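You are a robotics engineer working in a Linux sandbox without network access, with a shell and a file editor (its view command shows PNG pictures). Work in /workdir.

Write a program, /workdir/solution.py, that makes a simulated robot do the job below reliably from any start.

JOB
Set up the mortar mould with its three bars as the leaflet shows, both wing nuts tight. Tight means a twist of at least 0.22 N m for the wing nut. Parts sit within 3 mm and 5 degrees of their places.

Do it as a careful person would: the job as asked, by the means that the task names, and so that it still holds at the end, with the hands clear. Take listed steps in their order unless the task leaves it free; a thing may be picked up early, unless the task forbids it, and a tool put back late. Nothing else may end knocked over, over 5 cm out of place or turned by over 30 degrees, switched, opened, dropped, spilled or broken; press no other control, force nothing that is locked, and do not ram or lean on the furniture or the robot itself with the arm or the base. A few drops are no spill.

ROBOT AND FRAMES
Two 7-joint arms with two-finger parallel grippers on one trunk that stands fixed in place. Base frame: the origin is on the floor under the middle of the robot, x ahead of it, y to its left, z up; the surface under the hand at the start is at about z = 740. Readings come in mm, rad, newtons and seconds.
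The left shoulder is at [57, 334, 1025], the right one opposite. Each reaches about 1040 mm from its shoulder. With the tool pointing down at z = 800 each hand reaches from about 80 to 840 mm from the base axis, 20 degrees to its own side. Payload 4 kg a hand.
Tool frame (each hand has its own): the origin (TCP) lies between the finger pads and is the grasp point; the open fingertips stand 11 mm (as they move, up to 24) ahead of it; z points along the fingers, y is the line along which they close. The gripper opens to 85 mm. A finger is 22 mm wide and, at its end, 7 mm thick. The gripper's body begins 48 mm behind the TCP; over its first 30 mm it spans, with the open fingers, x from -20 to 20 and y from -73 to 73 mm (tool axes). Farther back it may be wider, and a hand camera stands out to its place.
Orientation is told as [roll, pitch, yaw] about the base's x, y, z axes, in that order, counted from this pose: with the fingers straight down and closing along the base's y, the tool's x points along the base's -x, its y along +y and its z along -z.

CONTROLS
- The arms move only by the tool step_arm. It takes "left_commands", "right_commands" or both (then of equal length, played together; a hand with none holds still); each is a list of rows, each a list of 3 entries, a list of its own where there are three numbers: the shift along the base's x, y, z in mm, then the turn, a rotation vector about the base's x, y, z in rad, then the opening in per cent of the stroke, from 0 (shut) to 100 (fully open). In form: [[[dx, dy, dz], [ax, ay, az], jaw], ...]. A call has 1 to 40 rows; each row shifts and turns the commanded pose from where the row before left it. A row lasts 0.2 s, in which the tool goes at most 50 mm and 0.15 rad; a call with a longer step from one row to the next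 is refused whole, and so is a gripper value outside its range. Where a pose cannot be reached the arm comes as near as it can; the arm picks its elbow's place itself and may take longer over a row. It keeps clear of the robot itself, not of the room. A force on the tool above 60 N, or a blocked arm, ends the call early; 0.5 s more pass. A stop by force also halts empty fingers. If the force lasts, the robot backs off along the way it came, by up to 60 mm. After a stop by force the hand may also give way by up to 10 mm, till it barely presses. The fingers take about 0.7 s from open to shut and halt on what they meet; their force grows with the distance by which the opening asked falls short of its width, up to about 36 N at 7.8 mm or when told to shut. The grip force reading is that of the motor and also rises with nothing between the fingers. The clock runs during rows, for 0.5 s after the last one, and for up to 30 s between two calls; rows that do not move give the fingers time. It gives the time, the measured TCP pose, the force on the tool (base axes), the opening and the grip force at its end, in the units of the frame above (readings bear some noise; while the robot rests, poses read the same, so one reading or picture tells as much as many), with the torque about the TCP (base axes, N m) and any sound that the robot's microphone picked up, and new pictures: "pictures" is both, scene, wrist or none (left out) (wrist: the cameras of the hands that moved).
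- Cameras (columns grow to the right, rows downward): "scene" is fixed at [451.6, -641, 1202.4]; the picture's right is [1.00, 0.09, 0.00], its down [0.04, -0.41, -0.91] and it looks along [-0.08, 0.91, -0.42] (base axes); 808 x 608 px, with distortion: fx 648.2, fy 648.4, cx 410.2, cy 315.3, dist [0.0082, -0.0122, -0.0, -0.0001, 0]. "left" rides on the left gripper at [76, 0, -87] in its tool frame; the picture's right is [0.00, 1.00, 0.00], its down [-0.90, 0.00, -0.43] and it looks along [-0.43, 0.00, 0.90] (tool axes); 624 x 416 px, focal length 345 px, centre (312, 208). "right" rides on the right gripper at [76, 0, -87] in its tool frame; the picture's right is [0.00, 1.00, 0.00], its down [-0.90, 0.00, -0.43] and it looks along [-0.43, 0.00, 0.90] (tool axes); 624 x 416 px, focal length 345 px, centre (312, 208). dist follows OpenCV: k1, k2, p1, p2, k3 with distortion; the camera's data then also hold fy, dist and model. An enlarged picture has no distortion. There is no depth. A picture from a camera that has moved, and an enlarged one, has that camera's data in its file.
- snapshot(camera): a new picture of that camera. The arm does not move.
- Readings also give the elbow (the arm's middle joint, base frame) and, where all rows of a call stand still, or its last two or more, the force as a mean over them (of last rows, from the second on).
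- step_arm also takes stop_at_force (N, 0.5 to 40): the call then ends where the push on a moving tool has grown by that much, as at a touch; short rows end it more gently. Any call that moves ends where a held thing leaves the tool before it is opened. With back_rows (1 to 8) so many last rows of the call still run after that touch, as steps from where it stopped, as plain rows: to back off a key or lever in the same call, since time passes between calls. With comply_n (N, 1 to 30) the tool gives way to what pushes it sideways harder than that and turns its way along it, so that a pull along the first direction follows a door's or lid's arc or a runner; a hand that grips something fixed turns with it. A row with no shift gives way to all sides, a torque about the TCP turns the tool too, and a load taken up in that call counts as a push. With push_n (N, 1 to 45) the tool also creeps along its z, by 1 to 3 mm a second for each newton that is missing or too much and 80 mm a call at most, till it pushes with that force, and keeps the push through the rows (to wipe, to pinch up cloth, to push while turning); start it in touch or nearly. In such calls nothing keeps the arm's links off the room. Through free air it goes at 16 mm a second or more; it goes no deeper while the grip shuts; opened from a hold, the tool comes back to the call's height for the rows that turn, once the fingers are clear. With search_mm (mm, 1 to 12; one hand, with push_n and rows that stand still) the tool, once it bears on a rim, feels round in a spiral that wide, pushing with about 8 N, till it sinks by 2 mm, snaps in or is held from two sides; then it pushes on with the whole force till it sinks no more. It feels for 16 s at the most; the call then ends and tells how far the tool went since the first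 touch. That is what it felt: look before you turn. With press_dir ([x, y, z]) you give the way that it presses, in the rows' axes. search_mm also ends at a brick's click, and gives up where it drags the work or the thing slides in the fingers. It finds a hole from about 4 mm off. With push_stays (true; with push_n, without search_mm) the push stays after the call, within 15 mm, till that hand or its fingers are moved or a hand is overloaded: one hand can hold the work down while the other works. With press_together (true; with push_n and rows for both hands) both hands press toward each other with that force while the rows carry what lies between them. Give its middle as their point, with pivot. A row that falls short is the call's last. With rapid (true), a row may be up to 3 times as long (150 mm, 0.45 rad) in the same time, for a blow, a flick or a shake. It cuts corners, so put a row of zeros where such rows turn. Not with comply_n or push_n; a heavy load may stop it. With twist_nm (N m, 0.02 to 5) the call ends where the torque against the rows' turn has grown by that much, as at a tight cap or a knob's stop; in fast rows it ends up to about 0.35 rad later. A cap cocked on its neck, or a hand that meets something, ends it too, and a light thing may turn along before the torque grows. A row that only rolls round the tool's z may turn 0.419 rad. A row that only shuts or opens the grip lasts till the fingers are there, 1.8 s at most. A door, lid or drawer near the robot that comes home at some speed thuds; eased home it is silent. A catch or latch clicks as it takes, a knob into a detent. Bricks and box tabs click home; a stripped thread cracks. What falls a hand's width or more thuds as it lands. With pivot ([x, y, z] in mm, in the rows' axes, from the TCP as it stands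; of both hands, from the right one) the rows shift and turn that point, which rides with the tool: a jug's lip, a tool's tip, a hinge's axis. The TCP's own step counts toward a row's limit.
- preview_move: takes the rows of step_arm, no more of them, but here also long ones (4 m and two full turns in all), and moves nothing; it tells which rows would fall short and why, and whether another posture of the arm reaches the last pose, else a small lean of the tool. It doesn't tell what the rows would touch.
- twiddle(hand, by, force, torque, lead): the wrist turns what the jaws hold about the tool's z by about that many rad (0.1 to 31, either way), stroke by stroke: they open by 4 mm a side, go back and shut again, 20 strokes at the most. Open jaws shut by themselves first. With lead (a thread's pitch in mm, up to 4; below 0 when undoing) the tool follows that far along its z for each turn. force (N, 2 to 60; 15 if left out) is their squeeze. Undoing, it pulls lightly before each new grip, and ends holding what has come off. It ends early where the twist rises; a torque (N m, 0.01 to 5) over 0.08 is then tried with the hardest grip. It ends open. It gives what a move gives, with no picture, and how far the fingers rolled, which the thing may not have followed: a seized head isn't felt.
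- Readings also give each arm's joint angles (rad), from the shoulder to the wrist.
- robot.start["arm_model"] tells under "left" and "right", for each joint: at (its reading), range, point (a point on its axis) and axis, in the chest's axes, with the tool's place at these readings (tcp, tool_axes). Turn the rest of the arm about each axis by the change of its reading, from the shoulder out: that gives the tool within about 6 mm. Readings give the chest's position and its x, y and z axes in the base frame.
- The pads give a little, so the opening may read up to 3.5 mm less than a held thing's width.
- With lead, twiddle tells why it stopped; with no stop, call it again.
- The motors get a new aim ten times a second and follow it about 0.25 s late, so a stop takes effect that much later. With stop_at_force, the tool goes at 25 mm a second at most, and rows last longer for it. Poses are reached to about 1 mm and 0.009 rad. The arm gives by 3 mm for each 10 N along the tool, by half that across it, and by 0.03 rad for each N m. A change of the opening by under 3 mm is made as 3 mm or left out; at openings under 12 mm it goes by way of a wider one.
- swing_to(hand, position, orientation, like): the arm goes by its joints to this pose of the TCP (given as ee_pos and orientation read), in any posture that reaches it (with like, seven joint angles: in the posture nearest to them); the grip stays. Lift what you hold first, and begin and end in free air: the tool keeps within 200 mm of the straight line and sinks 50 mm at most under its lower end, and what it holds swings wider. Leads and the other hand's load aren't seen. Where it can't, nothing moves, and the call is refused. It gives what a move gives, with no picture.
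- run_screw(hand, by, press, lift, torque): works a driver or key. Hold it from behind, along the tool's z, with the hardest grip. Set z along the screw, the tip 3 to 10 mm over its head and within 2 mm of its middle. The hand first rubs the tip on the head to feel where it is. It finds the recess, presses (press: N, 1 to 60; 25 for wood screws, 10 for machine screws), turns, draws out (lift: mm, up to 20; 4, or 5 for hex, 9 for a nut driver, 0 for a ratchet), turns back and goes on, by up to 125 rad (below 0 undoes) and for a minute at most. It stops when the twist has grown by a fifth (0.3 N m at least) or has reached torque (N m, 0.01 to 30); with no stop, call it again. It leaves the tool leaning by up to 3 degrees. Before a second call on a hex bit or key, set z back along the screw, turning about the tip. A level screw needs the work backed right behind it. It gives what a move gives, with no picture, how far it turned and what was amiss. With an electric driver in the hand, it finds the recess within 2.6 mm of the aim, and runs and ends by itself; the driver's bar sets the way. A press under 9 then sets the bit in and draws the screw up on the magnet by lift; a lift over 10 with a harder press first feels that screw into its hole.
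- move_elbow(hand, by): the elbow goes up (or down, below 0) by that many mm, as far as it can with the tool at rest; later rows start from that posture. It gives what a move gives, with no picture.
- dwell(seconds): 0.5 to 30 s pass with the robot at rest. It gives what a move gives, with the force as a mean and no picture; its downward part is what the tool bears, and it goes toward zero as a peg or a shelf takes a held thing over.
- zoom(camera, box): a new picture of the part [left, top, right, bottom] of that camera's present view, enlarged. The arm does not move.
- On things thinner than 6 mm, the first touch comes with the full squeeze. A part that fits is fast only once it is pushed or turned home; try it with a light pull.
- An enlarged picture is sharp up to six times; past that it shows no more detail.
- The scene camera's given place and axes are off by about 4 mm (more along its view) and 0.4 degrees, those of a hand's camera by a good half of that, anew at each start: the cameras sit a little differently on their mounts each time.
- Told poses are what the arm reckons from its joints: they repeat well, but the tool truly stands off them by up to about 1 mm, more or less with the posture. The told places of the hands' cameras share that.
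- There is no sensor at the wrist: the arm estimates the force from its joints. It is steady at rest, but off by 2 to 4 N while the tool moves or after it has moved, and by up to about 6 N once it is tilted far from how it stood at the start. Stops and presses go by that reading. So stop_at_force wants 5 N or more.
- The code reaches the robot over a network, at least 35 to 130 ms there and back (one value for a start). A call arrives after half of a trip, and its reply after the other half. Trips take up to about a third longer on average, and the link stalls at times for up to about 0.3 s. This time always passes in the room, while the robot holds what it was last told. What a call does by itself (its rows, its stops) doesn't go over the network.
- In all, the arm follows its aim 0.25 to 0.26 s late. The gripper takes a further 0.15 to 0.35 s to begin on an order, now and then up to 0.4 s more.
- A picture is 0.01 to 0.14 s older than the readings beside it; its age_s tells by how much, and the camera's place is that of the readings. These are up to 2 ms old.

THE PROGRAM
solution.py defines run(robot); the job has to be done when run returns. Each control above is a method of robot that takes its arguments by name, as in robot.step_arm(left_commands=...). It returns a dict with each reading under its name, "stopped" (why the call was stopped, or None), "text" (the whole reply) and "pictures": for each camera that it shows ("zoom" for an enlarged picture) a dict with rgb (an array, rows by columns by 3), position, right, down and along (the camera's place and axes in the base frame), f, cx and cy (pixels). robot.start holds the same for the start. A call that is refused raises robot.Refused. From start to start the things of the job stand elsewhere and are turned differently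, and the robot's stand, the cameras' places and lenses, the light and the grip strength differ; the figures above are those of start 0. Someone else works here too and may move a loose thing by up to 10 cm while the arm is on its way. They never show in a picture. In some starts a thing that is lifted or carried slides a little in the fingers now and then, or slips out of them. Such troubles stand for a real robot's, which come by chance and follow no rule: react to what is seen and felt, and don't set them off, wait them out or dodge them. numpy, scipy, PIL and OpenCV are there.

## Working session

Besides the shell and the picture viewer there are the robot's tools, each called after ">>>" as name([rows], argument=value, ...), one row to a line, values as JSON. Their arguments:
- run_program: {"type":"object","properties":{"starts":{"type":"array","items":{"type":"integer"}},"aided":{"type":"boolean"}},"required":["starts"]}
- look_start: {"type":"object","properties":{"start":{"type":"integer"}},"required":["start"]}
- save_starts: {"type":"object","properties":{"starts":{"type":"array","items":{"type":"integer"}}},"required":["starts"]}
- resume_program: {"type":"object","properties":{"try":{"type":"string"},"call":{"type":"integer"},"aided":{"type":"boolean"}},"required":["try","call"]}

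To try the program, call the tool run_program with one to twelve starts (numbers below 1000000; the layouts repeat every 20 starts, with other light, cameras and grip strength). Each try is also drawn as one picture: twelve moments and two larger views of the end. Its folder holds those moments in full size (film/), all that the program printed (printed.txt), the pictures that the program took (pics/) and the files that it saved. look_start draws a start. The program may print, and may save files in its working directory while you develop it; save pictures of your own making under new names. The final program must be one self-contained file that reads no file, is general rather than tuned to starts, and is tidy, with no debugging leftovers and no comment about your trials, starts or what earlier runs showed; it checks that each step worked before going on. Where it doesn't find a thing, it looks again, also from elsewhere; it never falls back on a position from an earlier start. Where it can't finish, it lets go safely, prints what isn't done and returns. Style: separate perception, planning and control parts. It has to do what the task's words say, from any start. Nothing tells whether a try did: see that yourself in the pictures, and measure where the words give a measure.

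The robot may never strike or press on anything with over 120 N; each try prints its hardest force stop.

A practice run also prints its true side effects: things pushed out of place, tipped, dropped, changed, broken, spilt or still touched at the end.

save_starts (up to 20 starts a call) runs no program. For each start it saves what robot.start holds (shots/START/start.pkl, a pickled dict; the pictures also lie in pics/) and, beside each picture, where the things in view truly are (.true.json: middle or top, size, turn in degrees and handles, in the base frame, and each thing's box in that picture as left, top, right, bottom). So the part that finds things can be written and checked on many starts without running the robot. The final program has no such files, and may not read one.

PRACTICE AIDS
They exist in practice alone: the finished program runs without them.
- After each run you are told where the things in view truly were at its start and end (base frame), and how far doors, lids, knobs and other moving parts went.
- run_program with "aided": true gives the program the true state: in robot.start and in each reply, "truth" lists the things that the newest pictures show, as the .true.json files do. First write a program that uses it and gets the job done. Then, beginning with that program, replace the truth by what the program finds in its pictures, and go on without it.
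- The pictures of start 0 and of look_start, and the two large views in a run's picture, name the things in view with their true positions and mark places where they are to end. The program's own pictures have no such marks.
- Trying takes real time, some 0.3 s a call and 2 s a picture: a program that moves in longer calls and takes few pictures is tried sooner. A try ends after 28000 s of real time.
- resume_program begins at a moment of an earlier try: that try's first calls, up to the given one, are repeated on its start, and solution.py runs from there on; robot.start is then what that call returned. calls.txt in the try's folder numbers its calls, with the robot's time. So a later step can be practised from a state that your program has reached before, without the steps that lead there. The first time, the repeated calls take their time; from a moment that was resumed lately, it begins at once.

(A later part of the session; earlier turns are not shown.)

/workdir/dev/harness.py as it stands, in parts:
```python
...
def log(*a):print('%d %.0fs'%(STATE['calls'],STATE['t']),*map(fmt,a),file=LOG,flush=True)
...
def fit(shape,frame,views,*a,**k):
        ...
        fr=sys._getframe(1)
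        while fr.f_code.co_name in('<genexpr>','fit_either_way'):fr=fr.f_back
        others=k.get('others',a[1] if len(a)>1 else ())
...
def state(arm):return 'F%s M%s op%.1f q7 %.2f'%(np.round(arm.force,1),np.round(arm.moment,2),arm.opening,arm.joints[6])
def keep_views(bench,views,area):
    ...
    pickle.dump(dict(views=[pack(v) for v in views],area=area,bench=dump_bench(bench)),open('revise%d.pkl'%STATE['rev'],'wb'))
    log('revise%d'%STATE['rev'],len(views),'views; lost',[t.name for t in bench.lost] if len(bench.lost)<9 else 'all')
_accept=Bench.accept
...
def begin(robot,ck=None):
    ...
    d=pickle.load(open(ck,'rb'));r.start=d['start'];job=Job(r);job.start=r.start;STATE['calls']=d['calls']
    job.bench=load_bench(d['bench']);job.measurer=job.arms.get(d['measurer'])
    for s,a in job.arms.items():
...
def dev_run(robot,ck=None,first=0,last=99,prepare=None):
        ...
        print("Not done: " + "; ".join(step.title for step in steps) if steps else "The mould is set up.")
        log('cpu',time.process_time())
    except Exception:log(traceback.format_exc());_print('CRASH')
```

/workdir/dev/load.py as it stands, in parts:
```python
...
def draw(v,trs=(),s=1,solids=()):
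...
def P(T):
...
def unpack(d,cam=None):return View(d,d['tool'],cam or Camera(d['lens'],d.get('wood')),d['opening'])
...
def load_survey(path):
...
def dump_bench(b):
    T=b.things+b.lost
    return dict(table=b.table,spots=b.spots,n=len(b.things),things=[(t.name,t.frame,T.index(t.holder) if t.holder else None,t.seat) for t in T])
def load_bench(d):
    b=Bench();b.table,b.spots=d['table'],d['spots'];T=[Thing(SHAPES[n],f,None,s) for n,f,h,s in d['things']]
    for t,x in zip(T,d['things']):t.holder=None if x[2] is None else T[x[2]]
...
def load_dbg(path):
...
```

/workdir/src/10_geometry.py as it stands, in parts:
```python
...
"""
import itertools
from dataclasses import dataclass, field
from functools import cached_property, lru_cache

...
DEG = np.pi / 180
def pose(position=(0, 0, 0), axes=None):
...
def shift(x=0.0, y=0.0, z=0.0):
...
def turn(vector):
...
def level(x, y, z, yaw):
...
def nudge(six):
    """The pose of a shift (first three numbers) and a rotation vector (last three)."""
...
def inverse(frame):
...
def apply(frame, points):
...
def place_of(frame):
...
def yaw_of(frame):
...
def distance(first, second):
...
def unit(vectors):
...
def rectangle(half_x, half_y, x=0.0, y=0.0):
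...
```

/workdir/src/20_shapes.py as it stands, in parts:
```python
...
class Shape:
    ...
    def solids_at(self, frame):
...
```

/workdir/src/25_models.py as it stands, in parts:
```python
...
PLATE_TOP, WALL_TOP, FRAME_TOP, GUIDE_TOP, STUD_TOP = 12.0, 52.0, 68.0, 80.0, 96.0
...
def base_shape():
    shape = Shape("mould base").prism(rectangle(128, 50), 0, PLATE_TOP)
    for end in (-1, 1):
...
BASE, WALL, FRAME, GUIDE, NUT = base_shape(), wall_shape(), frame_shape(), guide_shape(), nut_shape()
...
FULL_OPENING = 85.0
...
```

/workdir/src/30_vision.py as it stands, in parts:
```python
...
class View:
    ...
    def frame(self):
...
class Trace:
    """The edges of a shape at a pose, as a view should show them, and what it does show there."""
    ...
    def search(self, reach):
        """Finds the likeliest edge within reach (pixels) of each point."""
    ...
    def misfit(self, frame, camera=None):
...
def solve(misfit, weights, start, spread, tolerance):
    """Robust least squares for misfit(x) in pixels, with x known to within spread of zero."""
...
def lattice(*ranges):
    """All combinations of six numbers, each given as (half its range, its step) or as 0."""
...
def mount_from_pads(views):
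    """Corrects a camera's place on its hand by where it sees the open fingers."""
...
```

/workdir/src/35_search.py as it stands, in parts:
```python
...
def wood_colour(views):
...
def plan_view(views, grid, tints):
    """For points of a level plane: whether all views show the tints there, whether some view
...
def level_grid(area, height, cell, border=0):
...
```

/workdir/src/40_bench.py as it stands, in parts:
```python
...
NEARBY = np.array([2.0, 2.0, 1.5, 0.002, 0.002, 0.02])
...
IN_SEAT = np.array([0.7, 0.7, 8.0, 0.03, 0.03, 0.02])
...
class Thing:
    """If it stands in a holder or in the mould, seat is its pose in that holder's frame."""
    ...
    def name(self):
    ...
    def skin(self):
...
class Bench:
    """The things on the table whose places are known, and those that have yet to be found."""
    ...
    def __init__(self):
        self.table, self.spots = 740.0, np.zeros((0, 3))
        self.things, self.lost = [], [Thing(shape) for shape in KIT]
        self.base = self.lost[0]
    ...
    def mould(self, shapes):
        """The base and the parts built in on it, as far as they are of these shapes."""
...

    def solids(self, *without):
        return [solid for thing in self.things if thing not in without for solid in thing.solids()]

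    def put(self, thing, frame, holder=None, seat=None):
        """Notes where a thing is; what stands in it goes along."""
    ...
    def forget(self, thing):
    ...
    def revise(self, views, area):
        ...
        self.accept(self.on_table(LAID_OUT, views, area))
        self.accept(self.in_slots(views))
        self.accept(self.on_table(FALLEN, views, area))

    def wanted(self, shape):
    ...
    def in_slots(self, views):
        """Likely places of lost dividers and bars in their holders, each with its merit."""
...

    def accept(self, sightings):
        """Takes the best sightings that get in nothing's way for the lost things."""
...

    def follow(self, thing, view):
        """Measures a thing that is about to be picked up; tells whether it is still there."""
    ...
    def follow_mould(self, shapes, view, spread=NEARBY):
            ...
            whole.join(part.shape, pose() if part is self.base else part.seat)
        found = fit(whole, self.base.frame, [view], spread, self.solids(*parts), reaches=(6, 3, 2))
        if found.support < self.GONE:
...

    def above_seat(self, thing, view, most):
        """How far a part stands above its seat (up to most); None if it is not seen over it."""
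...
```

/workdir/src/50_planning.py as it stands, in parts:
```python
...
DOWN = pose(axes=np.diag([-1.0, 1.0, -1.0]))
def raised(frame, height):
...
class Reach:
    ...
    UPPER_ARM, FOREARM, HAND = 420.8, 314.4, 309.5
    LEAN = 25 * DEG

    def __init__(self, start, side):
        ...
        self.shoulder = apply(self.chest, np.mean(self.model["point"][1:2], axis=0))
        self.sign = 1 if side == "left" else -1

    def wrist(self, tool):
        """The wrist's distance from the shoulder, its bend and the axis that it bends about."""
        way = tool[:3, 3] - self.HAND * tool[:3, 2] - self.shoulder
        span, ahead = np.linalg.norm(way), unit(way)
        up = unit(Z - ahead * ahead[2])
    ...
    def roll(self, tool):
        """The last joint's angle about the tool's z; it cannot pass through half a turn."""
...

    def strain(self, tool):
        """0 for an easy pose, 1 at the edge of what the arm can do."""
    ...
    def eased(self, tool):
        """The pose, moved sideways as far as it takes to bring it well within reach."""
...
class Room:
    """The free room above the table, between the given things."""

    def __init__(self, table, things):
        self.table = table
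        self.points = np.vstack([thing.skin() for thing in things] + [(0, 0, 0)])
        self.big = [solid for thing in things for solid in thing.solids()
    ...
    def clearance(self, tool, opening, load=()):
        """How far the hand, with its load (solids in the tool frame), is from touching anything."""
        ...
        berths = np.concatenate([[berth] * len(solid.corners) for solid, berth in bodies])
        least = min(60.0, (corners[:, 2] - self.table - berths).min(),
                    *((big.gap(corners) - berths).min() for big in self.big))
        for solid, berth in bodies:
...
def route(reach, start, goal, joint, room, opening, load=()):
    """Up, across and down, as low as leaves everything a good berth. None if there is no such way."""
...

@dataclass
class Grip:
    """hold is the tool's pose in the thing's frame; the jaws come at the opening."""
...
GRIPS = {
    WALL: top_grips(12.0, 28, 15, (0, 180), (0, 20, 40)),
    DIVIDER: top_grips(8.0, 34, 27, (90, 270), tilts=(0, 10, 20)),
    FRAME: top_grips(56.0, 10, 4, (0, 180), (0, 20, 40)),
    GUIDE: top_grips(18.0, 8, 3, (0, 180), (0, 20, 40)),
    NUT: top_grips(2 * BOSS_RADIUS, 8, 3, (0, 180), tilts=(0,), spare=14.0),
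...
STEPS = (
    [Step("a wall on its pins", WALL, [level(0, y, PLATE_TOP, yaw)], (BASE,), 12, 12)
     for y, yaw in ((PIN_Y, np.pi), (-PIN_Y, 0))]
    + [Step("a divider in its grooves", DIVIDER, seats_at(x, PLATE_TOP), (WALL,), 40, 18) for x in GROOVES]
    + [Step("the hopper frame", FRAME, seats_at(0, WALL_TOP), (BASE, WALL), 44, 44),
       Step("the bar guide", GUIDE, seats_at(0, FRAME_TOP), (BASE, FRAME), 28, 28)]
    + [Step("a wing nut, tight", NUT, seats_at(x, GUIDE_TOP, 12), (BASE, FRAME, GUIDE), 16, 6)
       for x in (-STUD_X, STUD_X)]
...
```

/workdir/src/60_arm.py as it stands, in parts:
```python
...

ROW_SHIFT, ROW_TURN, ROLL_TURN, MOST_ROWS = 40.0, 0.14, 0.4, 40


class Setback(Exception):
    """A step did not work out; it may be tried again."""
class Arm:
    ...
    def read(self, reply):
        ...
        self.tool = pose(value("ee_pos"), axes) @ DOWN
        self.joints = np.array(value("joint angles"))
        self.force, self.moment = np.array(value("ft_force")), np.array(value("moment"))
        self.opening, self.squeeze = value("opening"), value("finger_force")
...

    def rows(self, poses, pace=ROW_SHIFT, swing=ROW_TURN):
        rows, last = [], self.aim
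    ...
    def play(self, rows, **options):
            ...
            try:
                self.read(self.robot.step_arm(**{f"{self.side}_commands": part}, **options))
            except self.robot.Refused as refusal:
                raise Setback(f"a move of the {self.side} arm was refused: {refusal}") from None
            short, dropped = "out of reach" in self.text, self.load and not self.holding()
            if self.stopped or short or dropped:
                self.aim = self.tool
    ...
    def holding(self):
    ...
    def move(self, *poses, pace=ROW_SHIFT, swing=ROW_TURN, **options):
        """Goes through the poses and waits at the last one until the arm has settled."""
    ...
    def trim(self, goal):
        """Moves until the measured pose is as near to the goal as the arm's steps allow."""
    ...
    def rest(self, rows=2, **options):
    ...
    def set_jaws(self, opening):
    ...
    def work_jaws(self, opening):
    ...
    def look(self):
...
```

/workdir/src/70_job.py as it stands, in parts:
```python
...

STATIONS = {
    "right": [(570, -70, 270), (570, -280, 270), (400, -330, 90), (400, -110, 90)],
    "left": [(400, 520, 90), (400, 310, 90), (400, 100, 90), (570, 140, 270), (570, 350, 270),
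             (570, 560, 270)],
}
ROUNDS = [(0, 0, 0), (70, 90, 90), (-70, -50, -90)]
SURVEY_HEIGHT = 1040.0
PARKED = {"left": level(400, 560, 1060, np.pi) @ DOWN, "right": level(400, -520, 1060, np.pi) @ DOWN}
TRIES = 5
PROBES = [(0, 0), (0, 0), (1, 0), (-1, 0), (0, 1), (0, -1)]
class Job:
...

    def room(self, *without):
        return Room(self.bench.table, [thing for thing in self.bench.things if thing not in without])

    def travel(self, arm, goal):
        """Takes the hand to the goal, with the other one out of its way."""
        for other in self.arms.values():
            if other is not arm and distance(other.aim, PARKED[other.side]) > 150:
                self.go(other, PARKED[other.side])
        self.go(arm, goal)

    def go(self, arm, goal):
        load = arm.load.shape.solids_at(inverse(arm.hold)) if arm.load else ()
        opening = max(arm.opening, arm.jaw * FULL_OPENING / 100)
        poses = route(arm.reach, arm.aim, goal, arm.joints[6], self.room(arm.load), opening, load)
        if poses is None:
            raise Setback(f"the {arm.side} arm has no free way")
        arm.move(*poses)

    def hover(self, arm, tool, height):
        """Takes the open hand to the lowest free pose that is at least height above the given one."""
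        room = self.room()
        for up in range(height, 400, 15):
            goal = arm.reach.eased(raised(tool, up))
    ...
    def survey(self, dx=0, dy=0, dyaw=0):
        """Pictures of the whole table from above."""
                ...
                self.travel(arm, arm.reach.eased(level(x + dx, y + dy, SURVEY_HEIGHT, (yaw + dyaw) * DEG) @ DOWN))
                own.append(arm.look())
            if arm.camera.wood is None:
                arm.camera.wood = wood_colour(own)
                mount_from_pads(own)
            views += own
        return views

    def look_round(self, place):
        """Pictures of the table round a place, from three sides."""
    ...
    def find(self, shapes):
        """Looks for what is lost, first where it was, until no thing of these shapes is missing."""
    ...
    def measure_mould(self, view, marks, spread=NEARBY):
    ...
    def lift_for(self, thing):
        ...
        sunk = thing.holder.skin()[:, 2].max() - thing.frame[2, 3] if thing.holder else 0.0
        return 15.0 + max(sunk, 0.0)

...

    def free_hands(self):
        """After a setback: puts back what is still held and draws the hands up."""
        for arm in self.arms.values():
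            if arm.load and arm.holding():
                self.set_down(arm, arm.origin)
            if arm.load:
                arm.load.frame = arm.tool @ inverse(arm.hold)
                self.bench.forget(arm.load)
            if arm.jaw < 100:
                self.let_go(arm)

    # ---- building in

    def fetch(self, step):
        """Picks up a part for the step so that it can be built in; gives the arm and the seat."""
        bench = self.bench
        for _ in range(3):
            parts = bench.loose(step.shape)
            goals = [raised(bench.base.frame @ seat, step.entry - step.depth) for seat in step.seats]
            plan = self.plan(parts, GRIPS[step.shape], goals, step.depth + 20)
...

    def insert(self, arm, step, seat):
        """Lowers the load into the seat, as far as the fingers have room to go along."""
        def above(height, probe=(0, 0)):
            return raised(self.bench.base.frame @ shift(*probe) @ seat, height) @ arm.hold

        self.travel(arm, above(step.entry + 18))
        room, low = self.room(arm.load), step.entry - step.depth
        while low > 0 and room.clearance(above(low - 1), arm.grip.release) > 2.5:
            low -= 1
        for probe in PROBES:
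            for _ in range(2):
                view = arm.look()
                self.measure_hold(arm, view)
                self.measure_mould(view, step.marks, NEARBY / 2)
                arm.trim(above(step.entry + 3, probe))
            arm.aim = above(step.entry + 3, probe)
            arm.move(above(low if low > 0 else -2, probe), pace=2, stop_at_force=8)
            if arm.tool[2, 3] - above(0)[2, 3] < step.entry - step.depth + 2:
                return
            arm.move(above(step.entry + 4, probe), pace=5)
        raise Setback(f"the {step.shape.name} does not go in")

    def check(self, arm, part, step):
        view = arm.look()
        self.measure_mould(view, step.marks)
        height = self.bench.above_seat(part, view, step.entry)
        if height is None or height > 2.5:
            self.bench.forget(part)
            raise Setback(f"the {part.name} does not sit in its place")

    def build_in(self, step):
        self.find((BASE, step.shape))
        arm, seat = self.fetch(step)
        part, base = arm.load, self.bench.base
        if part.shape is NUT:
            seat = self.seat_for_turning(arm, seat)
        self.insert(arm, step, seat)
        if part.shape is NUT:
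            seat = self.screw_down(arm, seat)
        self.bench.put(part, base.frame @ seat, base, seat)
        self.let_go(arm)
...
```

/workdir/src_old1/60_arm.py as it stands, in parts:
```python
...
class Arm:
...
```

>>> run_program(starts=[6])

```text
start 6: the program ran to its end; ended at 124 s after 31 calls; force stops 0; side effects: none; picture: runs/020_start6/film.png
truly, at the start (base frame, mm): mould base middle [548.0, 31.0, 788.0], turned -88.0 degrees; grooved wall middle [380.0, 110.0, 760.0], turned 62.0 degrees; grooved wall middle [475.0, 412.0, 760.0], turned 94.0 degrees; brass divider middle [429.0, -210.0, 766.0], turned -109.0 degrees; brass divider middle [415.0, -251.0, 766.0], turned -109.0 degrees; brass divider middle [400.0, -293.0, 766.0], turned -109.0 degrees; brass divider middle [386.0, -334.0, 766.0], turned -109.0 degrees; red hopper frame middle [605.0, 354.0, 748.0], turned -91.0 degrees; blue bar guide middle [465.0, -10.0, 746.0], turned -90.0 degrees; black collared bar middle [594.0, -220.0, 788.0], turned -104.0 degrees; yellow collared bar middle [581.0, -274.0, 788.0], turned -104.0 degrees; black collared bar middle [607.0, -167.0, 788.0], turned -104.0 degrees; wing nut middle [669.0, -208.0, 748.0], turned -98.0 degrees; wing nut middle [655.0, 9.0, 748.0], turned 36.0 degrees; divider holder middle [407.0, -272.0, 749.0], turned -109.0 degrees; bar holder middle [594.0, -220.0, 756.0], turned -104.0 degrees
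truly, at the end (base frame, mm): mould base middle [548.0, 31.0, 788.0], turned -88.0 degrees; grooved wall middle [380.0, 110.0, 760.0], turned 62.0 degrees; grooved wall middle [475.0, 412.0, 760.0], turned 94.0 degrees; brass divider middle [429.0, -210.0, 766.0], turned -109.0 degrees; brass divider middle [415.0, -251.0, 766.0], turned -109.0 degrees; brass divider middle [400.0, -293.0, 766.0], turned -109.0 degrees; brass divider middle [386.0, -334.0, 766.0], turned -109.0 degrees; red hopper frame middle [605.0, 354.0, 748.0], turned -91.0 degrees; blue bar guide middle [465.0, -10.0, 746.0], turned -90.0 degrees; black collared bar middle [594.0, -220.0, 788.0], turned -104.0 degrees; yellow collared bar middle [581.0, -274.0, 788.0], turned -104.0 degrees; black collared bar middle [607.0, -167.0, 788.0], turned -104.0 degrees; wing nut middle [669.0, -208.0, 748.0], turned -98.0 degrees; wing nut middle [655.0, 9.0, 748.0], turned 36.0 degrees; divider holder middle [407.0, -272.0, 749.0], turned -109.0 degrees; bar holder middle [594.0, -220.0, 756.0], turned -104.0 degrees
```

```bash
cd /workdir && ./lg | grep -v "^left_\|^right_"
```

```text
1 8s swing R [ 400. -400. 1060.] roll 0.2 elbow [ 98. -346. 1444.] lean 2 [-0.26 0.1 -0.06 1.71 0. 1.33 0.16]
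1 8s time: 7.5
2 15s swing L [ 400. 330. 1060.] roll -0.3 elbow [ 94. 344. 1444.] lean 2 [-0.24 0.09 -0.26 1.72 0.02 1.33 0.02]
3 19s fly L [ 400. 330. 1040.] roll 1.2 elbow [ 100. 350. 1443.] lean 3 [-0.32 0.11 -0.36 1.77 0.04 1.27 1.53]
4 26s fly L [ 552. 330. 1040.] roll -1.9 elbow [ 243. 321. 1404.] lean -3 [ 0.08 0.45 0.14 1.3 -0.06 1.4 -1.52]
5 30s fly L [ 551. 100. 1040.] roll -0.7 elbow [ 287. 264. 1373.] lean 10 [ 0.3 0.6 -0.26 1.06 0.14 1.5 -0.54]
6 34s fly L [ 401. -0. 1041.] roll 0.5 elbow [ 241. 267. 1399.] lean 20 [ 0.37 0.48 -0.65 1.35 0.3 1.41 0.55]
7 39s fly L [480. 101. 899.] roll -0.9 elbow [ 272. 259. 1382.] lean 8 [ 0.35 0.56 -0.23 1.61 0.14 0.99 -0.62]
8 41s fly L [479. 331. 900.] roll -0.5 elbow [ 236. 360. 1406.] lean 6 [-0.14 0.44 -0.19 1.82 0.11 0.9 -0.11]
9 46s fly L [350. 381. 900.] roll 1.1 elbow [ 129. 398. 1434.] lean 10 [-0.7 0.24 -0.62 2.18 0.21 0.76 1.51]
10 54s fly L [480. 100. 900.] roll -2.5 elbow [ 248. 218. 1384.] lean -2 [ 0.56 0.55 0.1 1.62 -0.06 0.99 -2.02]
11 62s fly L [398. 332. 900.] roll 1.0 elbow [ 177. 410. 1421.] lean 15 [-0.55 0.35 -0.69 2.06 0.31 0.82 1.25]
12 66s fly L [478. 101. 900.] roll -0.9 elbow [ 273. 264. 1381.] lean 9 [ 0.33 0.56 -0.26 1.61 0.17 1. -0.64]
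13 69s fly L [478. 332. 900.] roll -0.5 elbow [ 235. 367. 1406.] lean 7 [-0.18 0.44 -0.23 1.82 0.12 0.9 -0.12]
14 70s ! move_elbow None ['left hand out of reach, approached as far as the arm can: row 1'] [399.9, -399.6, 1059.8] [1.5, -0.3, -1.2]
14 70s elbow L [478. 332. 900.] roll -0.5 elbow [ 235. 366. 1406.] lean 7 [-0.18 0.44 -0.23 1.82 0.12 0.9 -0.12]
14 70s time: 69.5
15 70s ! move_elbow None ['left hand out of reach, approached as far as the arm can: row 1'] [399.9, -399.6, 1059.8] [1.6, -0.3, -1.3]
15 70s elbow L [478. 332. 900.] roll -0.5 elbow [ 235. 366. 1406.] lean 7 [-0.18 0.44 -0.23 1.82 0.12 0.9 -0.12]
15 70s time: 70.4
16 73s rest L [478. 332. 900.] roll -0.5 elbow [ 235. 366. 1406.] lean 7 [-0.18 0.44 -0.23 1.82 0.12 0.9 -0.12]
17 76s rest L [478. 332. 900.] roll -0.5 elbow [ 235. 366. 1406.] lean 7 [-0.18 0.44 -0.23 1.82 0.12 0.9 -0.12]
18 78s rest L [478. 332. 900.] roll -0.5 elbow [ 235. 366. 1406.] lean 7 [-0.18 0.44 -0.23 1.82 0.12 0.9 -0.12]
19 82s fly L [478. 332. 900.] roll 1.1 elbow [ 240. 427. 1393.] lean 19 [-0.46 0.52 -0.65 1.81 0.38 0.94 1.21]
20 88s fly L [478. 332. 900.] roll -2.0 elbow [ 234. 319. 1408.] lean -3 [ 0.09 0.43 0.15 1.83 -0.09 0.9 -1.48]
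21 92s fly L [478. 101. 900.] roll -0.9 elbow [ 272. 263. 1382.] lean 9 [ 0.33 0.56 -0.26 1.61 0.17 0.99 -0.65]
22 95s fly L [478. 332. 900.] roll -0.5 elbow [ 236. 370. 1405.] lean 8 [-0.19 0.45 -0.26 1.82 0.14 0.9 -0.13]
23 97s fly L [ 478. 331. 1060.] roll -0.4 elbow [ 171. 359. 1430.] lean 6 [-0.2 0.28 -0.27 1.5 0.08 1.38 -0.08]
24 98s fly L [ 398. 331. 1060.] roll -0.4 elbow [ 93. 344. 1444.] lean 2 [-0.25 0.09 -0.27 1.72 0.03 1.33 -0.02]
25 103s fly R [ 570. -70. 1040.] roll -0.9 elbow [ 319. -259. 1349.] lean 20 [ 0.29 0.7 -0.43 0.92 0.28 1.57 0.94]
26 105s fly R [ 570. -280. 1041.] roll -1.2 elbow [ 271. -371. 1387.] lean 18 [-0.16 0.54 -0.47 1.2 0.24 1.45 1.3 ]
27 112s fly R [ 399. -331. 1040.] roll 1.9 elbow [ 98. -333. 1444.] lean 1 [ 0.05 0.09 0.07 1.78 -0.01 1.26 -1.55]
28 114s fly R [ 398. -111. 1040.] roll 2.5 elbow [ 155. -290. 1433.] lean 4 [ 0.46 0.25 -0.14 1.59 0.03 1.3 -2.17]
29 119s fly R [479. -2. 900.] roll 1.0 elbow [ 311. -228. 1347.] lean 19 [ 0.41 0.7 -0.45 1.4 0.31 1.11 -0.91]
30 122s fly R [ 399. -301. 900.] roll 0.6 elbow [ 183. -376. 1425.] lean 11 [-0.31 0.32 -0.5 2.05 0.21 0.82 -0.3 ]
31 124s fly R [ 398. -401. 1061.] roll 0.2 elbow [ 97. -362. 1443.] lean 6 [-0.59 0.12 -0.42 1.7 0.05 1.34 0.15]
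```

```bash
cd /workdir && cat > /tmp/t.py <<'E'
exec(open('/workdir/dev/load.py').read())
for path in('runs/019_start3/dbg/001.pkl','runs/019_start0/dbg/001.pkl'):
    d=load_dbg(path);v=d['view'];F=d['result'].copy();print(P(F),P(v.tool))
    # poses fitted on subsets of edges
    for tags in(('side',),('foot',),('stud','studrim'),('pin','pinrim'),('stud','studrim','pin','pinrim')):
        t=Trace(v,BASE,F,d['others']).search(3);w=t.weights*np.isin(t.tags,tags);ax=pose(place_of(F))
        x,sd=solve(lambda s:t.misfit(ax@nudge(s)@inverse(ax)@F),w,np.zeros(6),np.array([5,5,5,1e-4,1e-4,.05]),.6)
        print(tags,int((w>0).sum()),x[:3],sd[:3])
    F[2,3]=739.7
    f=fit(BASE,F,[v],np.array([3,3,.01,1e-4,1e-4,.05]),d['others']);F=f.frame
    t=Trace(v,BASE,F,d['others']).search(4);r=t.misfit(F)
    for tag in('side','foot'):
        for name,n in(('+x',X),('-x',-X),('+y',Y),('-y',-Y)):
            m=(t.tags==tag)&(t.points@n>(127.9 if name[1]=='x' else 49.9))&(t.weights>.3)
            if m.sum():
                g=t.misfit(F@pose(n))-r;gz=t.misfit(F@pose(Z))-r;print(' ',tag,name,m.sum(),'out %.2f'%np.median(-r[m]/g[m]),'px/mm out %.2f up %.2f'%(np.median(g[m]),np.median(gz[m])))
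im=cv2.imread('runs/019_start3/dbg/001.jpg');cv2.imwrite('/tmp/m.png',im)
E
python /tmp/t.py
```

```text
[500.1 177.5 738.5 | 0.0 -0.0 106.4] [478.5 169.3 861.3 | -179.9 -0.1 -73.6]
('side',) 178 [-0.14  0.59 -0.27] [0.1  0.35 0.27]
('foot',) 0 [0. 0. 0.] [5. 5. 5.]
('stud', 'studrim') 52 [-0.34  1.53  0.  ] [3.65 3.76 5.  ]
('pin', 'pinrim') 33 [ 0.08 -0.06  0.64] [0.25 0.17 1.1 ]
('stud', 'studrim', 'pin', 'pinrim') 85 [ 0.04 -0.07  0.64] [0.13 0.16 1.09]
  side +x 30 out -0.60 px/mm out -0.96 up -0.98
  side +y 74 out -0.29 px/mm out -1.56 up -0.21
  side -y 74 out -0.56 px/mm out -1.54 up -0.57
[516.2 251.0 738.3 | 0.0 -0.0 95.7] [490.8 246.5 860.4 | 180.0 -0.1 95.8]
('side',) 176 [ 0.08 -0.29 -0.25] [0.1  0.33 0.27]
('foot',) 0 [0. 0. 0.] [5. 5. 5.]
('stud', 'studrim') 51 [ 0.37 -2.26 -0.  ] [3.73 3.7  5.  ]
('pin', 'pinrim') 33 [ 0.02 -0.04  1.75] [0.21 0.17 1.07]
('stud', 'studrim', 'pin', 'pinrim') 84 [-0.03 -0.06  1.78] [0.12 0.17 1.05]
  side -x 30 out -0.03 px/mm out -0.98 up -0.99
  side +y 72 out -0.45 px/mm out -1.58 up -0.20
  side -y 73 out -0.38 px/mm out -1.57 up -0.59
```

```bash
cd /workdir && python - <<'E'
def sub(p,*pairs):
    s=open(p).read()
    for a,b in pairs:
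        assert s.count(a)==1,(p,a,s.count(a))
        s=s.replace(a,b)
    open(p,'w').write(s)
def cut(p,a,b,new):
    s=open(p).read();i=s.index(a);j=s.index(b,i) if b else len(s);open(p,'w').write(s[:i]+new+s[j:])
sub('src/25_models.py',('rectangle(128, 50), 0, PLATE_TOP','rectangle(127.6, 49.6), 0, PLATE_TOP'))
B='src/40_bench.py'
sub(B,('''        self.table, self.spots = 740.0, np.zeros((0, 3))
''','''        self.table, self.left_edge, self.spots = 740.0, 440.0, np.zeros((0, 3))
'''),
('''    def solids(self, *without):
        return [solid for thing in self.things if''','''    def seated(self, shape, seat):
        """The part that is built in at the seat, if there is one."""
        return next((part for part in self.mould((shape,)) if distance(part.seat, seat) < 20), None)

    def solids(self, *without):
        return [solid for thing in self.things if'''),
('''        self.accept(self.in_slots(views))
''','''        self.accept(self.in_slots(views))
        self.accept(self.in_seats(views))
'''),
('''    def accept(self, sightings):''','''    def in_seats(self, views):
        """Lost parts that are seen in, or stuck over, the seats that they were meant for."""
        for part in self.lost:
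            if part.holder is self.base and self.base in self.things:
                found = self.fit_over_seat(part, views)
                yield found.support, Thing(part.shape, found.frame, self.base, part.seat)

    def accept(self, sightings):'''),
('''    def follow(self, thing, view):''','''    def note_edge(self, view):
        """Notes how far to the left the table is seen to go; beyond it there may be anything."""
        grid = level_grid(((330, 300), (800, 900)), self.table, 5.0)
        wood = ndimage.binary_opening(plan_view([view], grid, ("wood",))[..., 0] > 0.5, np.ones((5, 9)))
        self.left_edge = grid[wood][:, 1].max(initial=self.left_edge)

    def follow(self, thing, view):'''),
('''        found = fit(whole, self.base.frame, [view], spread''','''        flat = level(*self.base.frame[:2, 3], self.table, yaw_of(self.base.frame))
        found = fit(whole, flat, [view], spread'''))
cut(B,'    def above_seat(',None,'''    def fit_over_seat(self, part, views):
        """Fits a part on its way into its seat; a nut may be turned any way."""
        spin = part.shape is NUT
        trials = lattice(0, 0, (15, 1), 0, 0, (1.5, 0.15) if spin else 0) + (0, 0, 13, 0, 0, 0)
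        return fit(part.shape, self.base.frame @ part.seat, views, IN_SEAT + spin * np.eye(6)[5],
                   self.solids(part), trials=trials)

    def above_seat(self, part, view):
        """How far a part stands above its seat; None if it is not seen there."""
        found = self.fit_over_seat(part, [view])
        if found.support < self.GONE:
            self.forget(part)
            return None
        part.frame = found.frame
        if part.shape is NUT:
            part.seat = level(*place_of(part.seat), yaw_of(inverse(self.base.frame) @ found.frame))
        return (part.skin() - apply(self.base.frame @ part.seat, part.shape.skin))[:, 2].max()
''')
Pn='src/50_planning.py'
sub(Pn,('LEAN = 25 * DEG','LEAN = 10 * DEG'),
('''        self.sign = 1 if side == "left" else -1
''','''        self.sign = 1 if side == "left" else -1
        self.leftmost = self.shoulder[1]
'''),
('''        way = tool[:3, 3] - self.HAND * tool[:3, 2] - self.shoulder
        span = np.clip(''','''        tool = shift(y=min(0.0, self.leftmost - tool[1, 3])) @ tool
        way = tool[:3, 3] - self.HAND * tool[:3, 2] - self.shoulder
        span = np.clip('''),
('''    def strain(self, tool):''','''    def sag(self, tool, elbow):
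        """How much higher the elbow could stand with the tool where it is."""
        ahead = unit(tool[:3, 3] - self.HAND * tool[:3, 2] - self.shoulder)
        spoke = elbow - self.shoulder - ahead * ((elbow - self.shoulder) @ ahead)
        return np.linalg.norm(spoke) * np.linalg.norm(ahead[:2]) - spoke[2]

    def strain(self, tool):'''),
('''    """The free room above the table, between the given things."""

    def __init__(self, table, things):
        self.table = table
''','''    """The free room above the table and short of its left end, between the given things."""

    def __init__(self, table, left_end, things):
        self.table, self.left_end = table, left_end
'''),
('''        least = min(60.0, (corners[:, 2] - self.table - berths).min(),
''','''        least = min(60.0, (corners[:, 2] - self.table - berths).min(), self.left_end - corners[:, 1].max(),
'''),
('(BASE, FRAME, GUIDE), 16, 6)','(BASE, FRAME, GUIDE), 16, 7)'))
A='src/60_arm.py'
sub(A,('''        self.joints = np.array(value("joint angles"))
''','''        self.joints, self.elbow = np.array(value("joint angles")), np.array(value("elbow"))
'''),
('''    def rows(self''','''    def call(self, control, **arguments):
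        try:
            self.read(getattr(self.robot, control)(**arguments))
        except self.robot.Refused as refusal:
            raise Setback(f"the {self.side} arm refused: {refusal}") from None

    def swing(self, goal):
        """Goes by the joints, and ends with the elbow up."""
        angles = Rotation.from_matrix((goal @ inverse(DOWN))[:3, :3]).as_euler("xyz")
        self.call("swing_to", hand=self.side, position=place_of(goal).tolist(), orientation=angles.tolist(),
                  like=USUAL_POSTURE)
        self.aim = self.tool

    def keep_elbow_up(self):
        """The elbow drifts outward as the arm works, and would come near what stands beside it."""
        sag = self.reach.sag(self.tool, self.elbow)
        if sag > 20:
            self.call("move_elbow", hand=self.side, by=float(sag - 3))

    def rows(self'''),
('''            try:
                self.read(self.robot.step_arm(**{f"{self.side}_commands": part}, **options))
            except self.robot.Refused as refusal:
                raise Setback(f"a move of the {self.side} arm was refused: {refusal}") from None
''','''            self.call("step_arm", **{f"{self.side}_commands": part}, **options)
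'''),
('''40.0, 0.14, 0.4, 40
''','''40.0, 0.14, 0.4, 40
USUAL_POSTURE = [0.0, 0.4, 0.0, 1.5, 0.0, 1.3, 0.0]
'''))
J='src/70_job.py'
cut(J,'STATIONS = {','TRIES =','''STATIONS = {
    "left": [(400, 100, 90), (400, 310, 90), (400, 520, 90), (570, 560, 270), (570, 350, 270),
             (570, 140, 270)],
    "right": [(400, -330, 90), (400, -110, 90), (570, -70, 270), (570, -280, 270)],
}
ROUNDS = [(0, 0, 0), (70, -90, 90), (0, -50, -90)]
SURVEY_HEIGHT = 1040.0
PARKED = {side: level(420, y, SURVEY_HEIGHT, np.pi) @ DOWN for side, y in (("left", 520), ("right", -460))}
''')
cut(J,'    def room(','    def hover(','''    def room(self, *without):
        things = [thing for thing in self.bench.things if thing not in without]
        return Room(self.bench.table, self.bench.left_edge + 40, things)

    def travel(self, arm, goal):
        """Takes the hand to the goal, with the other one out of its way."""
        for other in self.arms.values():
            parked = other.reach.eased(PARKED[other.side])
            if other is not arm and distance(other.aim, parked) > 50:
                self.go(other, parked)
        self.go(arm, goal)

    def go(self, arm, goal):
        load = arm.load.shape.solids_at(inverse(arm.hold)) if arm.load else ()
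        opening = max(arm.opening, arm.jaw * FULL_OPENING / 100)
        poses = route(arm.reach, arm.aim, goal, arm.joints[6], self.room(arm.load), opening, load)
        if poses is None:
            raise Setback(f"the {arm.side} arm has no free way")
        arm.move(*poses)
        arm.keep_elbow_up()

''')
sub(J,('''                own.append(arm.look())
            if arm.camera.wood is None:
                arm.camera.wood = wood_colour(own)
                mount_from_pads(own)
''','''                own.append(arm.look())
                if not len(self.bench.spots):
                    arm.camera.wood = wood_colour(own)
                    self.bench.note_edge(own[-1])
                    self.reaches["left"].leftmost = self.bench.left_edge - 110
            if not len(self.bench.spots):
                mount_from_pads(own)
'''),
('''        return 15.0 + max(sunk, 0.0)''','''        return 15.0 + max(sunk, 0.0)'''))
cut(J,'    def free_hands(','    # ---- building in','''    def free_hands(self):
        """Puts back what is still held, draws the hands up and parks them."""
        for arm in self.arms.values():
            if arm.load and arm.holding():
                self.set_down(arm, arm.origin)
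            if arm.load:
                arm.load.frame = arm.tool @ inverse(arm.hold)
                self.bench.forget(arm.load)
            if arm.jaw < 100:
                self.let_go(arm)
            if arm.aim[2, 3] < SURVEY_HEIGHT - 40:
                with suppress(Setback):
                    arm.move(arm.reach.eased(raised(arm.aim, SURVEY_HEIGHT - arm.aim[2, 3])))
        for side in ("right", "left"):
            arm = self.arms[side]
            with suppress(Setback):
                arm.swing(arm.reach.eased(PARKED[side]))

''')
cut(J,'    def insert(',None,'''    def insert(self, arm, step, seat):
        """Lowers the load into the seat, as far as the fingers have room to go along."""
        def above(height, probe=(0, 0)):
            return raised(self.bench.base.frame @ shift(*probe) @ seat, height) @ arm.hold

        def height():
            return arm.tool[2, 3] - above(0)[2, 3]

        arm.load.holder, arm.load.seat = self.bench.base, seat
        self.travel(arm, above(step.entry + 18))
        room, low = self.room(arm.load), step.entry - step.depth
        while low > 0 and room.clearance(above(low - 1), arm.grip.release) > 2.5:
            low -= 1
        for probe in PROBES:
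            for _ in range(2):
                view = arm.look()
                self.measure_hold(arm, view)
                self.measure_mould(view, step.marks, NEARBY / 2)
                arm.trim(above(step.entry + 3, probe))
            arm.aim = above(step.entry + 3, probe)
            arm.move(above(low or -2, probe), pace=2, stop_at_force=8)
            if height() > step.entry - 4:
                arm.rest(3, push_n=8, search_mm=2, press_dir=[0, 0, -1])
                arm.aim = arm.tool
            if step.entry - 4 > height() > step.entry - step.depth + 3:
                arm.move(raised(arm.aim, low - height()), pace=2, stop_at_force=20)
            if height() < step.entry - step.depth + 3:
                return
            arm.move(above(step.entry + 4, probe), pace=5)
        raise Setback(f"the {step.shape.name} does not go in")

    def inspect(self, part, step):
        """How far the part stands above its seat."""
        arm = self.measurer
        if distance(arm.aim, part.frame) > 200:
            self.hover(arm, max((part.frame @ grip.hold for grip in GRIPS[part.shape] if not grip.cost),
                                key=lambda tool: -abs(arm.reach.roll(tool))), 70)
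        view = arm.look()
        self.measure_mould(view, step.marks)
        height = self.bench.above_seat(part, view)
        if height is None:
            raise Setback(f"the {part.name} is not in its place")
        return height

    def build_in(self, step):
        bench = self.bench
        self.find((BASE, step.shape))
        part = bench.seated(step.shape, step.seats[0])
        if part is None:
            arm, seat = self.fetch(step)
            part = arm.load
            self.insert(arm, step, seat)
            bench.put(part, bench.base.frame @ seat, bench.base, seat)
            self.let_go(arm)
        height = self.inspect(part, step)
        if part.shape is NUT:
            self.tighten(self.measurer, part)
            height = self.inspect(part, step)
        if height > 3.0:
            if part.shape is not NUT:
                bench.put(part, part.frame)
            raise Setback(f"the {part.name} stands {height:.0f} mm above its seat")

    def tighten(self, arm, nut):
        """Runs the nut down in half turns, gripping it by its boss, until it resists the twist."""
        arm.grip = GRIPS[NUT][0]
        aligned = raised(self.bench.base.frame @ nut.seat, 1) @ arm.grip.hold
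        start = plan_strokes(arm.reach, self.room(nut), aligned)
        turned = (yaw_of(start) - yaw_of(aligned)) % np.pi
        self.hover(arm, start @ turn(turned * Z), 40)
        arm.set_jaws(CLEAR_OF_WINGS)
        arm.move(start @ turn(turned * Z), pace=5, stop_at_force=10)
        for stroke in range(18):
            arm.work_jaws(0)
            if not arm.holding():
                raise Setback("the fingers missed the wing nut")
            if stroke < 2:
                arm.roll(np.pi - turned, 0.25, push_n=5, twist_nm=0.35)
            elif not arm.roll(np.pi, 0.3 if stroke < 7 else 0.1, twist_nm=0.35):
                break
            arm.work_jaws(CLEAR_OF_WINGS)
            arm.roll(-np.pi)
            arm.trim(start)
            turned = 0.0
        EXPERIMENT(self, arm)
        self.let_go(arm)

    def carry_out(self, step):
        for attempt in range(TRIES):
            try:
                if attempt or step is STEPS[0]:
                    self.free_hands()
                self.build_in(step)
                return True
            except Setback as setback:
                print(f"Setback with {step.title}: {setback}.")
        return False

    def withdraw(self):
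        for _ in range(3):
            try:
                return self.free_hands()
            except Setback as setback:
                print(f"Setback with clearing the hands: {setback}.")
''')
sub(Pn,('''@dataclass
class Step:''','''CLEAR_OF_WINGS = 48.0


def plan_strokes(reach, room, tool):
    """The tool, turned about its z to where it has most ease and room for half a turn onward."""
    def trouble(start):
        least = min(room.clearance(raised(start, 4) @ turn(angle * Z), CLEAR_OF_WINGS)
                    for angle in np.linspace(0, np.pi, 7))
        off = abs(reach.roll(start) + np.pi / 2)
        return off + max(0.0, 6.0 - least) + 100 * (off > 1.1)
    return min((tool @ turn(angle * DEG * Z) for angle in range(0, 360, 10)), key=trouble)


@dataclass
class Step:'''))
sub('src/10_geometry.py',('import itertools\n','import itertools\nfrom contextlib import suppress\n'))
sub('dev/load.py',('spots=b.spots,','spots=b.spots,edge=b.left_edge,'),("b.table,b.spots=d['table'],d['spots']","b.table,b.spots,b.left_edge=d['table'],d['spots'],d.get('edge',600)"))
sub('dev/harness.py',("job.measurer=job.arms.get(d['measurer'])","job.measurer=job.arms.get(d['measurer']);job.reaches['left'].leftmost=job.bench.left_edge-110"),
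("log('revise%d'%STATE['rev'],len(views),","log('revise%d'%STATE['rev'],'edge',bench.left_edge,len(views),"),
("            heard=","""            if 'search_mm' in k:log('  search',[l for l in out['text'].split('\\n') if not l.startswith(('left','right','chest','time'))],out[side+'_ee_pos'])
            if n=='move_elbow':log('  elbow',k,out[k['hand']+'_elbow'])
            STATE['elbow']=max(STATE.get('elbow',0),out.get('left_elbow',[0,0])[1])
            heard="""),
("log('cpu',time.process_time())","log('cpu',time.process_time(),'elbow y',STATE['elbow'],'edge',job.bench.left_edge)"),
("while fr.f_code.co_name in('<genexpr>','fit_either_way')","while fr.f_code.co_name in('<genexpr>','fit_either_way','fit_over_seat')"))
E
cat > /tmp/t.py <<'E'
exec(open('/workdir/dev/load.py').read())
for s,V in [(s,load_survey(f'runs/009_start{s}/survey.pkl')['left']) for s in(3,6,13,17)]+[(s,[unpack(x) for x in pickle.load(open(f'runs/019_start{s}/revise1.pkl','rb'))['views'][4:]]) for s in(0,3)]:
    out=[]
    for v in V:
        b=Bench();b.note_edge(v);out.append((int(v.tool[1,3]),int(b.left_edge)))
    print(s,out)
E
python /tmp/t.py
cat > solution.py <<'E'
exec(open('/workdir/dev/harness.py').read())
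def EXPERIMENT(job,arm):
    log(arm.text[:300])
    arm.rest(6);log('rest',state(arm))
    for k in range(4):
        arm.roll(0.04);arm.rest(6);log('more',state(arm),'yaw %.3f'%yaw_of(arm.tool))
    arm.work_jaws(30);arm.rest(6);log('open',state(arm),'yaw %.3f'%yaw_of(arm.tool))
    cv2.imwrite('nut%d.png'%STATE['calls'],draw(arm.look()))
def run(robot):dev_run(robot)
E
```

```text
3 [(520, 575), (300, 575), (81, 575), (81, 440), (299, 440), (520, 580)]
6 [(520, 900), (299, 535), (79, 535), (80, 440), (300, 440), (518, 540)]
13 [(519, 685), (300, 690), (80, 585), (80, 440), (300, 440), (520, 625)]
17 [(519, 625), (300, 625), (80, 590), (81, 440), (299, 440), (519, 625)]
0 [(519, 730), (309, 730), (98, 600), (138, 440), (348, 460), (558, 665)]
3 [(519, 580), (310, 580), (100, 580), (139, 440), (349, 455), (559, 585)]
```

```bash
cd /workdir && cat > dev/ed.py <<'E'
def sub(p,*pairs):
    p='/workdir/'+p;s=open(p).read()
    for a,b in pairs:
        assert s.count(a)==1,(p,a,s.count(a))
        s=s.replace(a,b)
    open(p,'w').write(s)
def cut(p,a,b,new):
    p='/workdir/'+p;s=open(p).read();i=s.index(a);j=s.index(b,i) if b else len(s);open(p,'w').write(s[:i]+new+s[j:])
B='src/40_bench.py';Pn='src/50_planning.py';A='src/60_arm.py';J='src/70_job.py';M='src/25_models.py';V='src/30_vision.py';S='src/35_search.py';H='dev/harness.py'
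E
python - <<'E'
exec(open('/workdir/dev/ed.py').read())
sub(B,('''        self.left_edge = grid[wood][:, 1].max(initial=self.left_edge)
''','''        for y in grid[wood.any(axis=1), 0, 1]:
            if 0 < y - self.left_edge < 30:
                self.left_edge = y
'''))
E
python /tmp/t.py
```

```text
3 [(520, 575), (300, 575), (81, 575), (81, 440), (299, 440), (520, 580)]
6 [(520, 530), (299, 535), (79, 535), (80, 440), (300, 440), (518, 540)]
13 [(519, 685), (300, 690), (80, 585), (80, 440), (300, 440), (520, 625)]
17 [(519, 625), (300, 625), (80, 590), (81, 440), (299, 440), (519, 625)]
0 [(519, 730), (309, 730), (98, 600), (138, 440), (348, 460), (558, 665)]
3 [(519, 580), (310, 580), (100, 580), (139, 440), (349, 455), (559, 585)]
```

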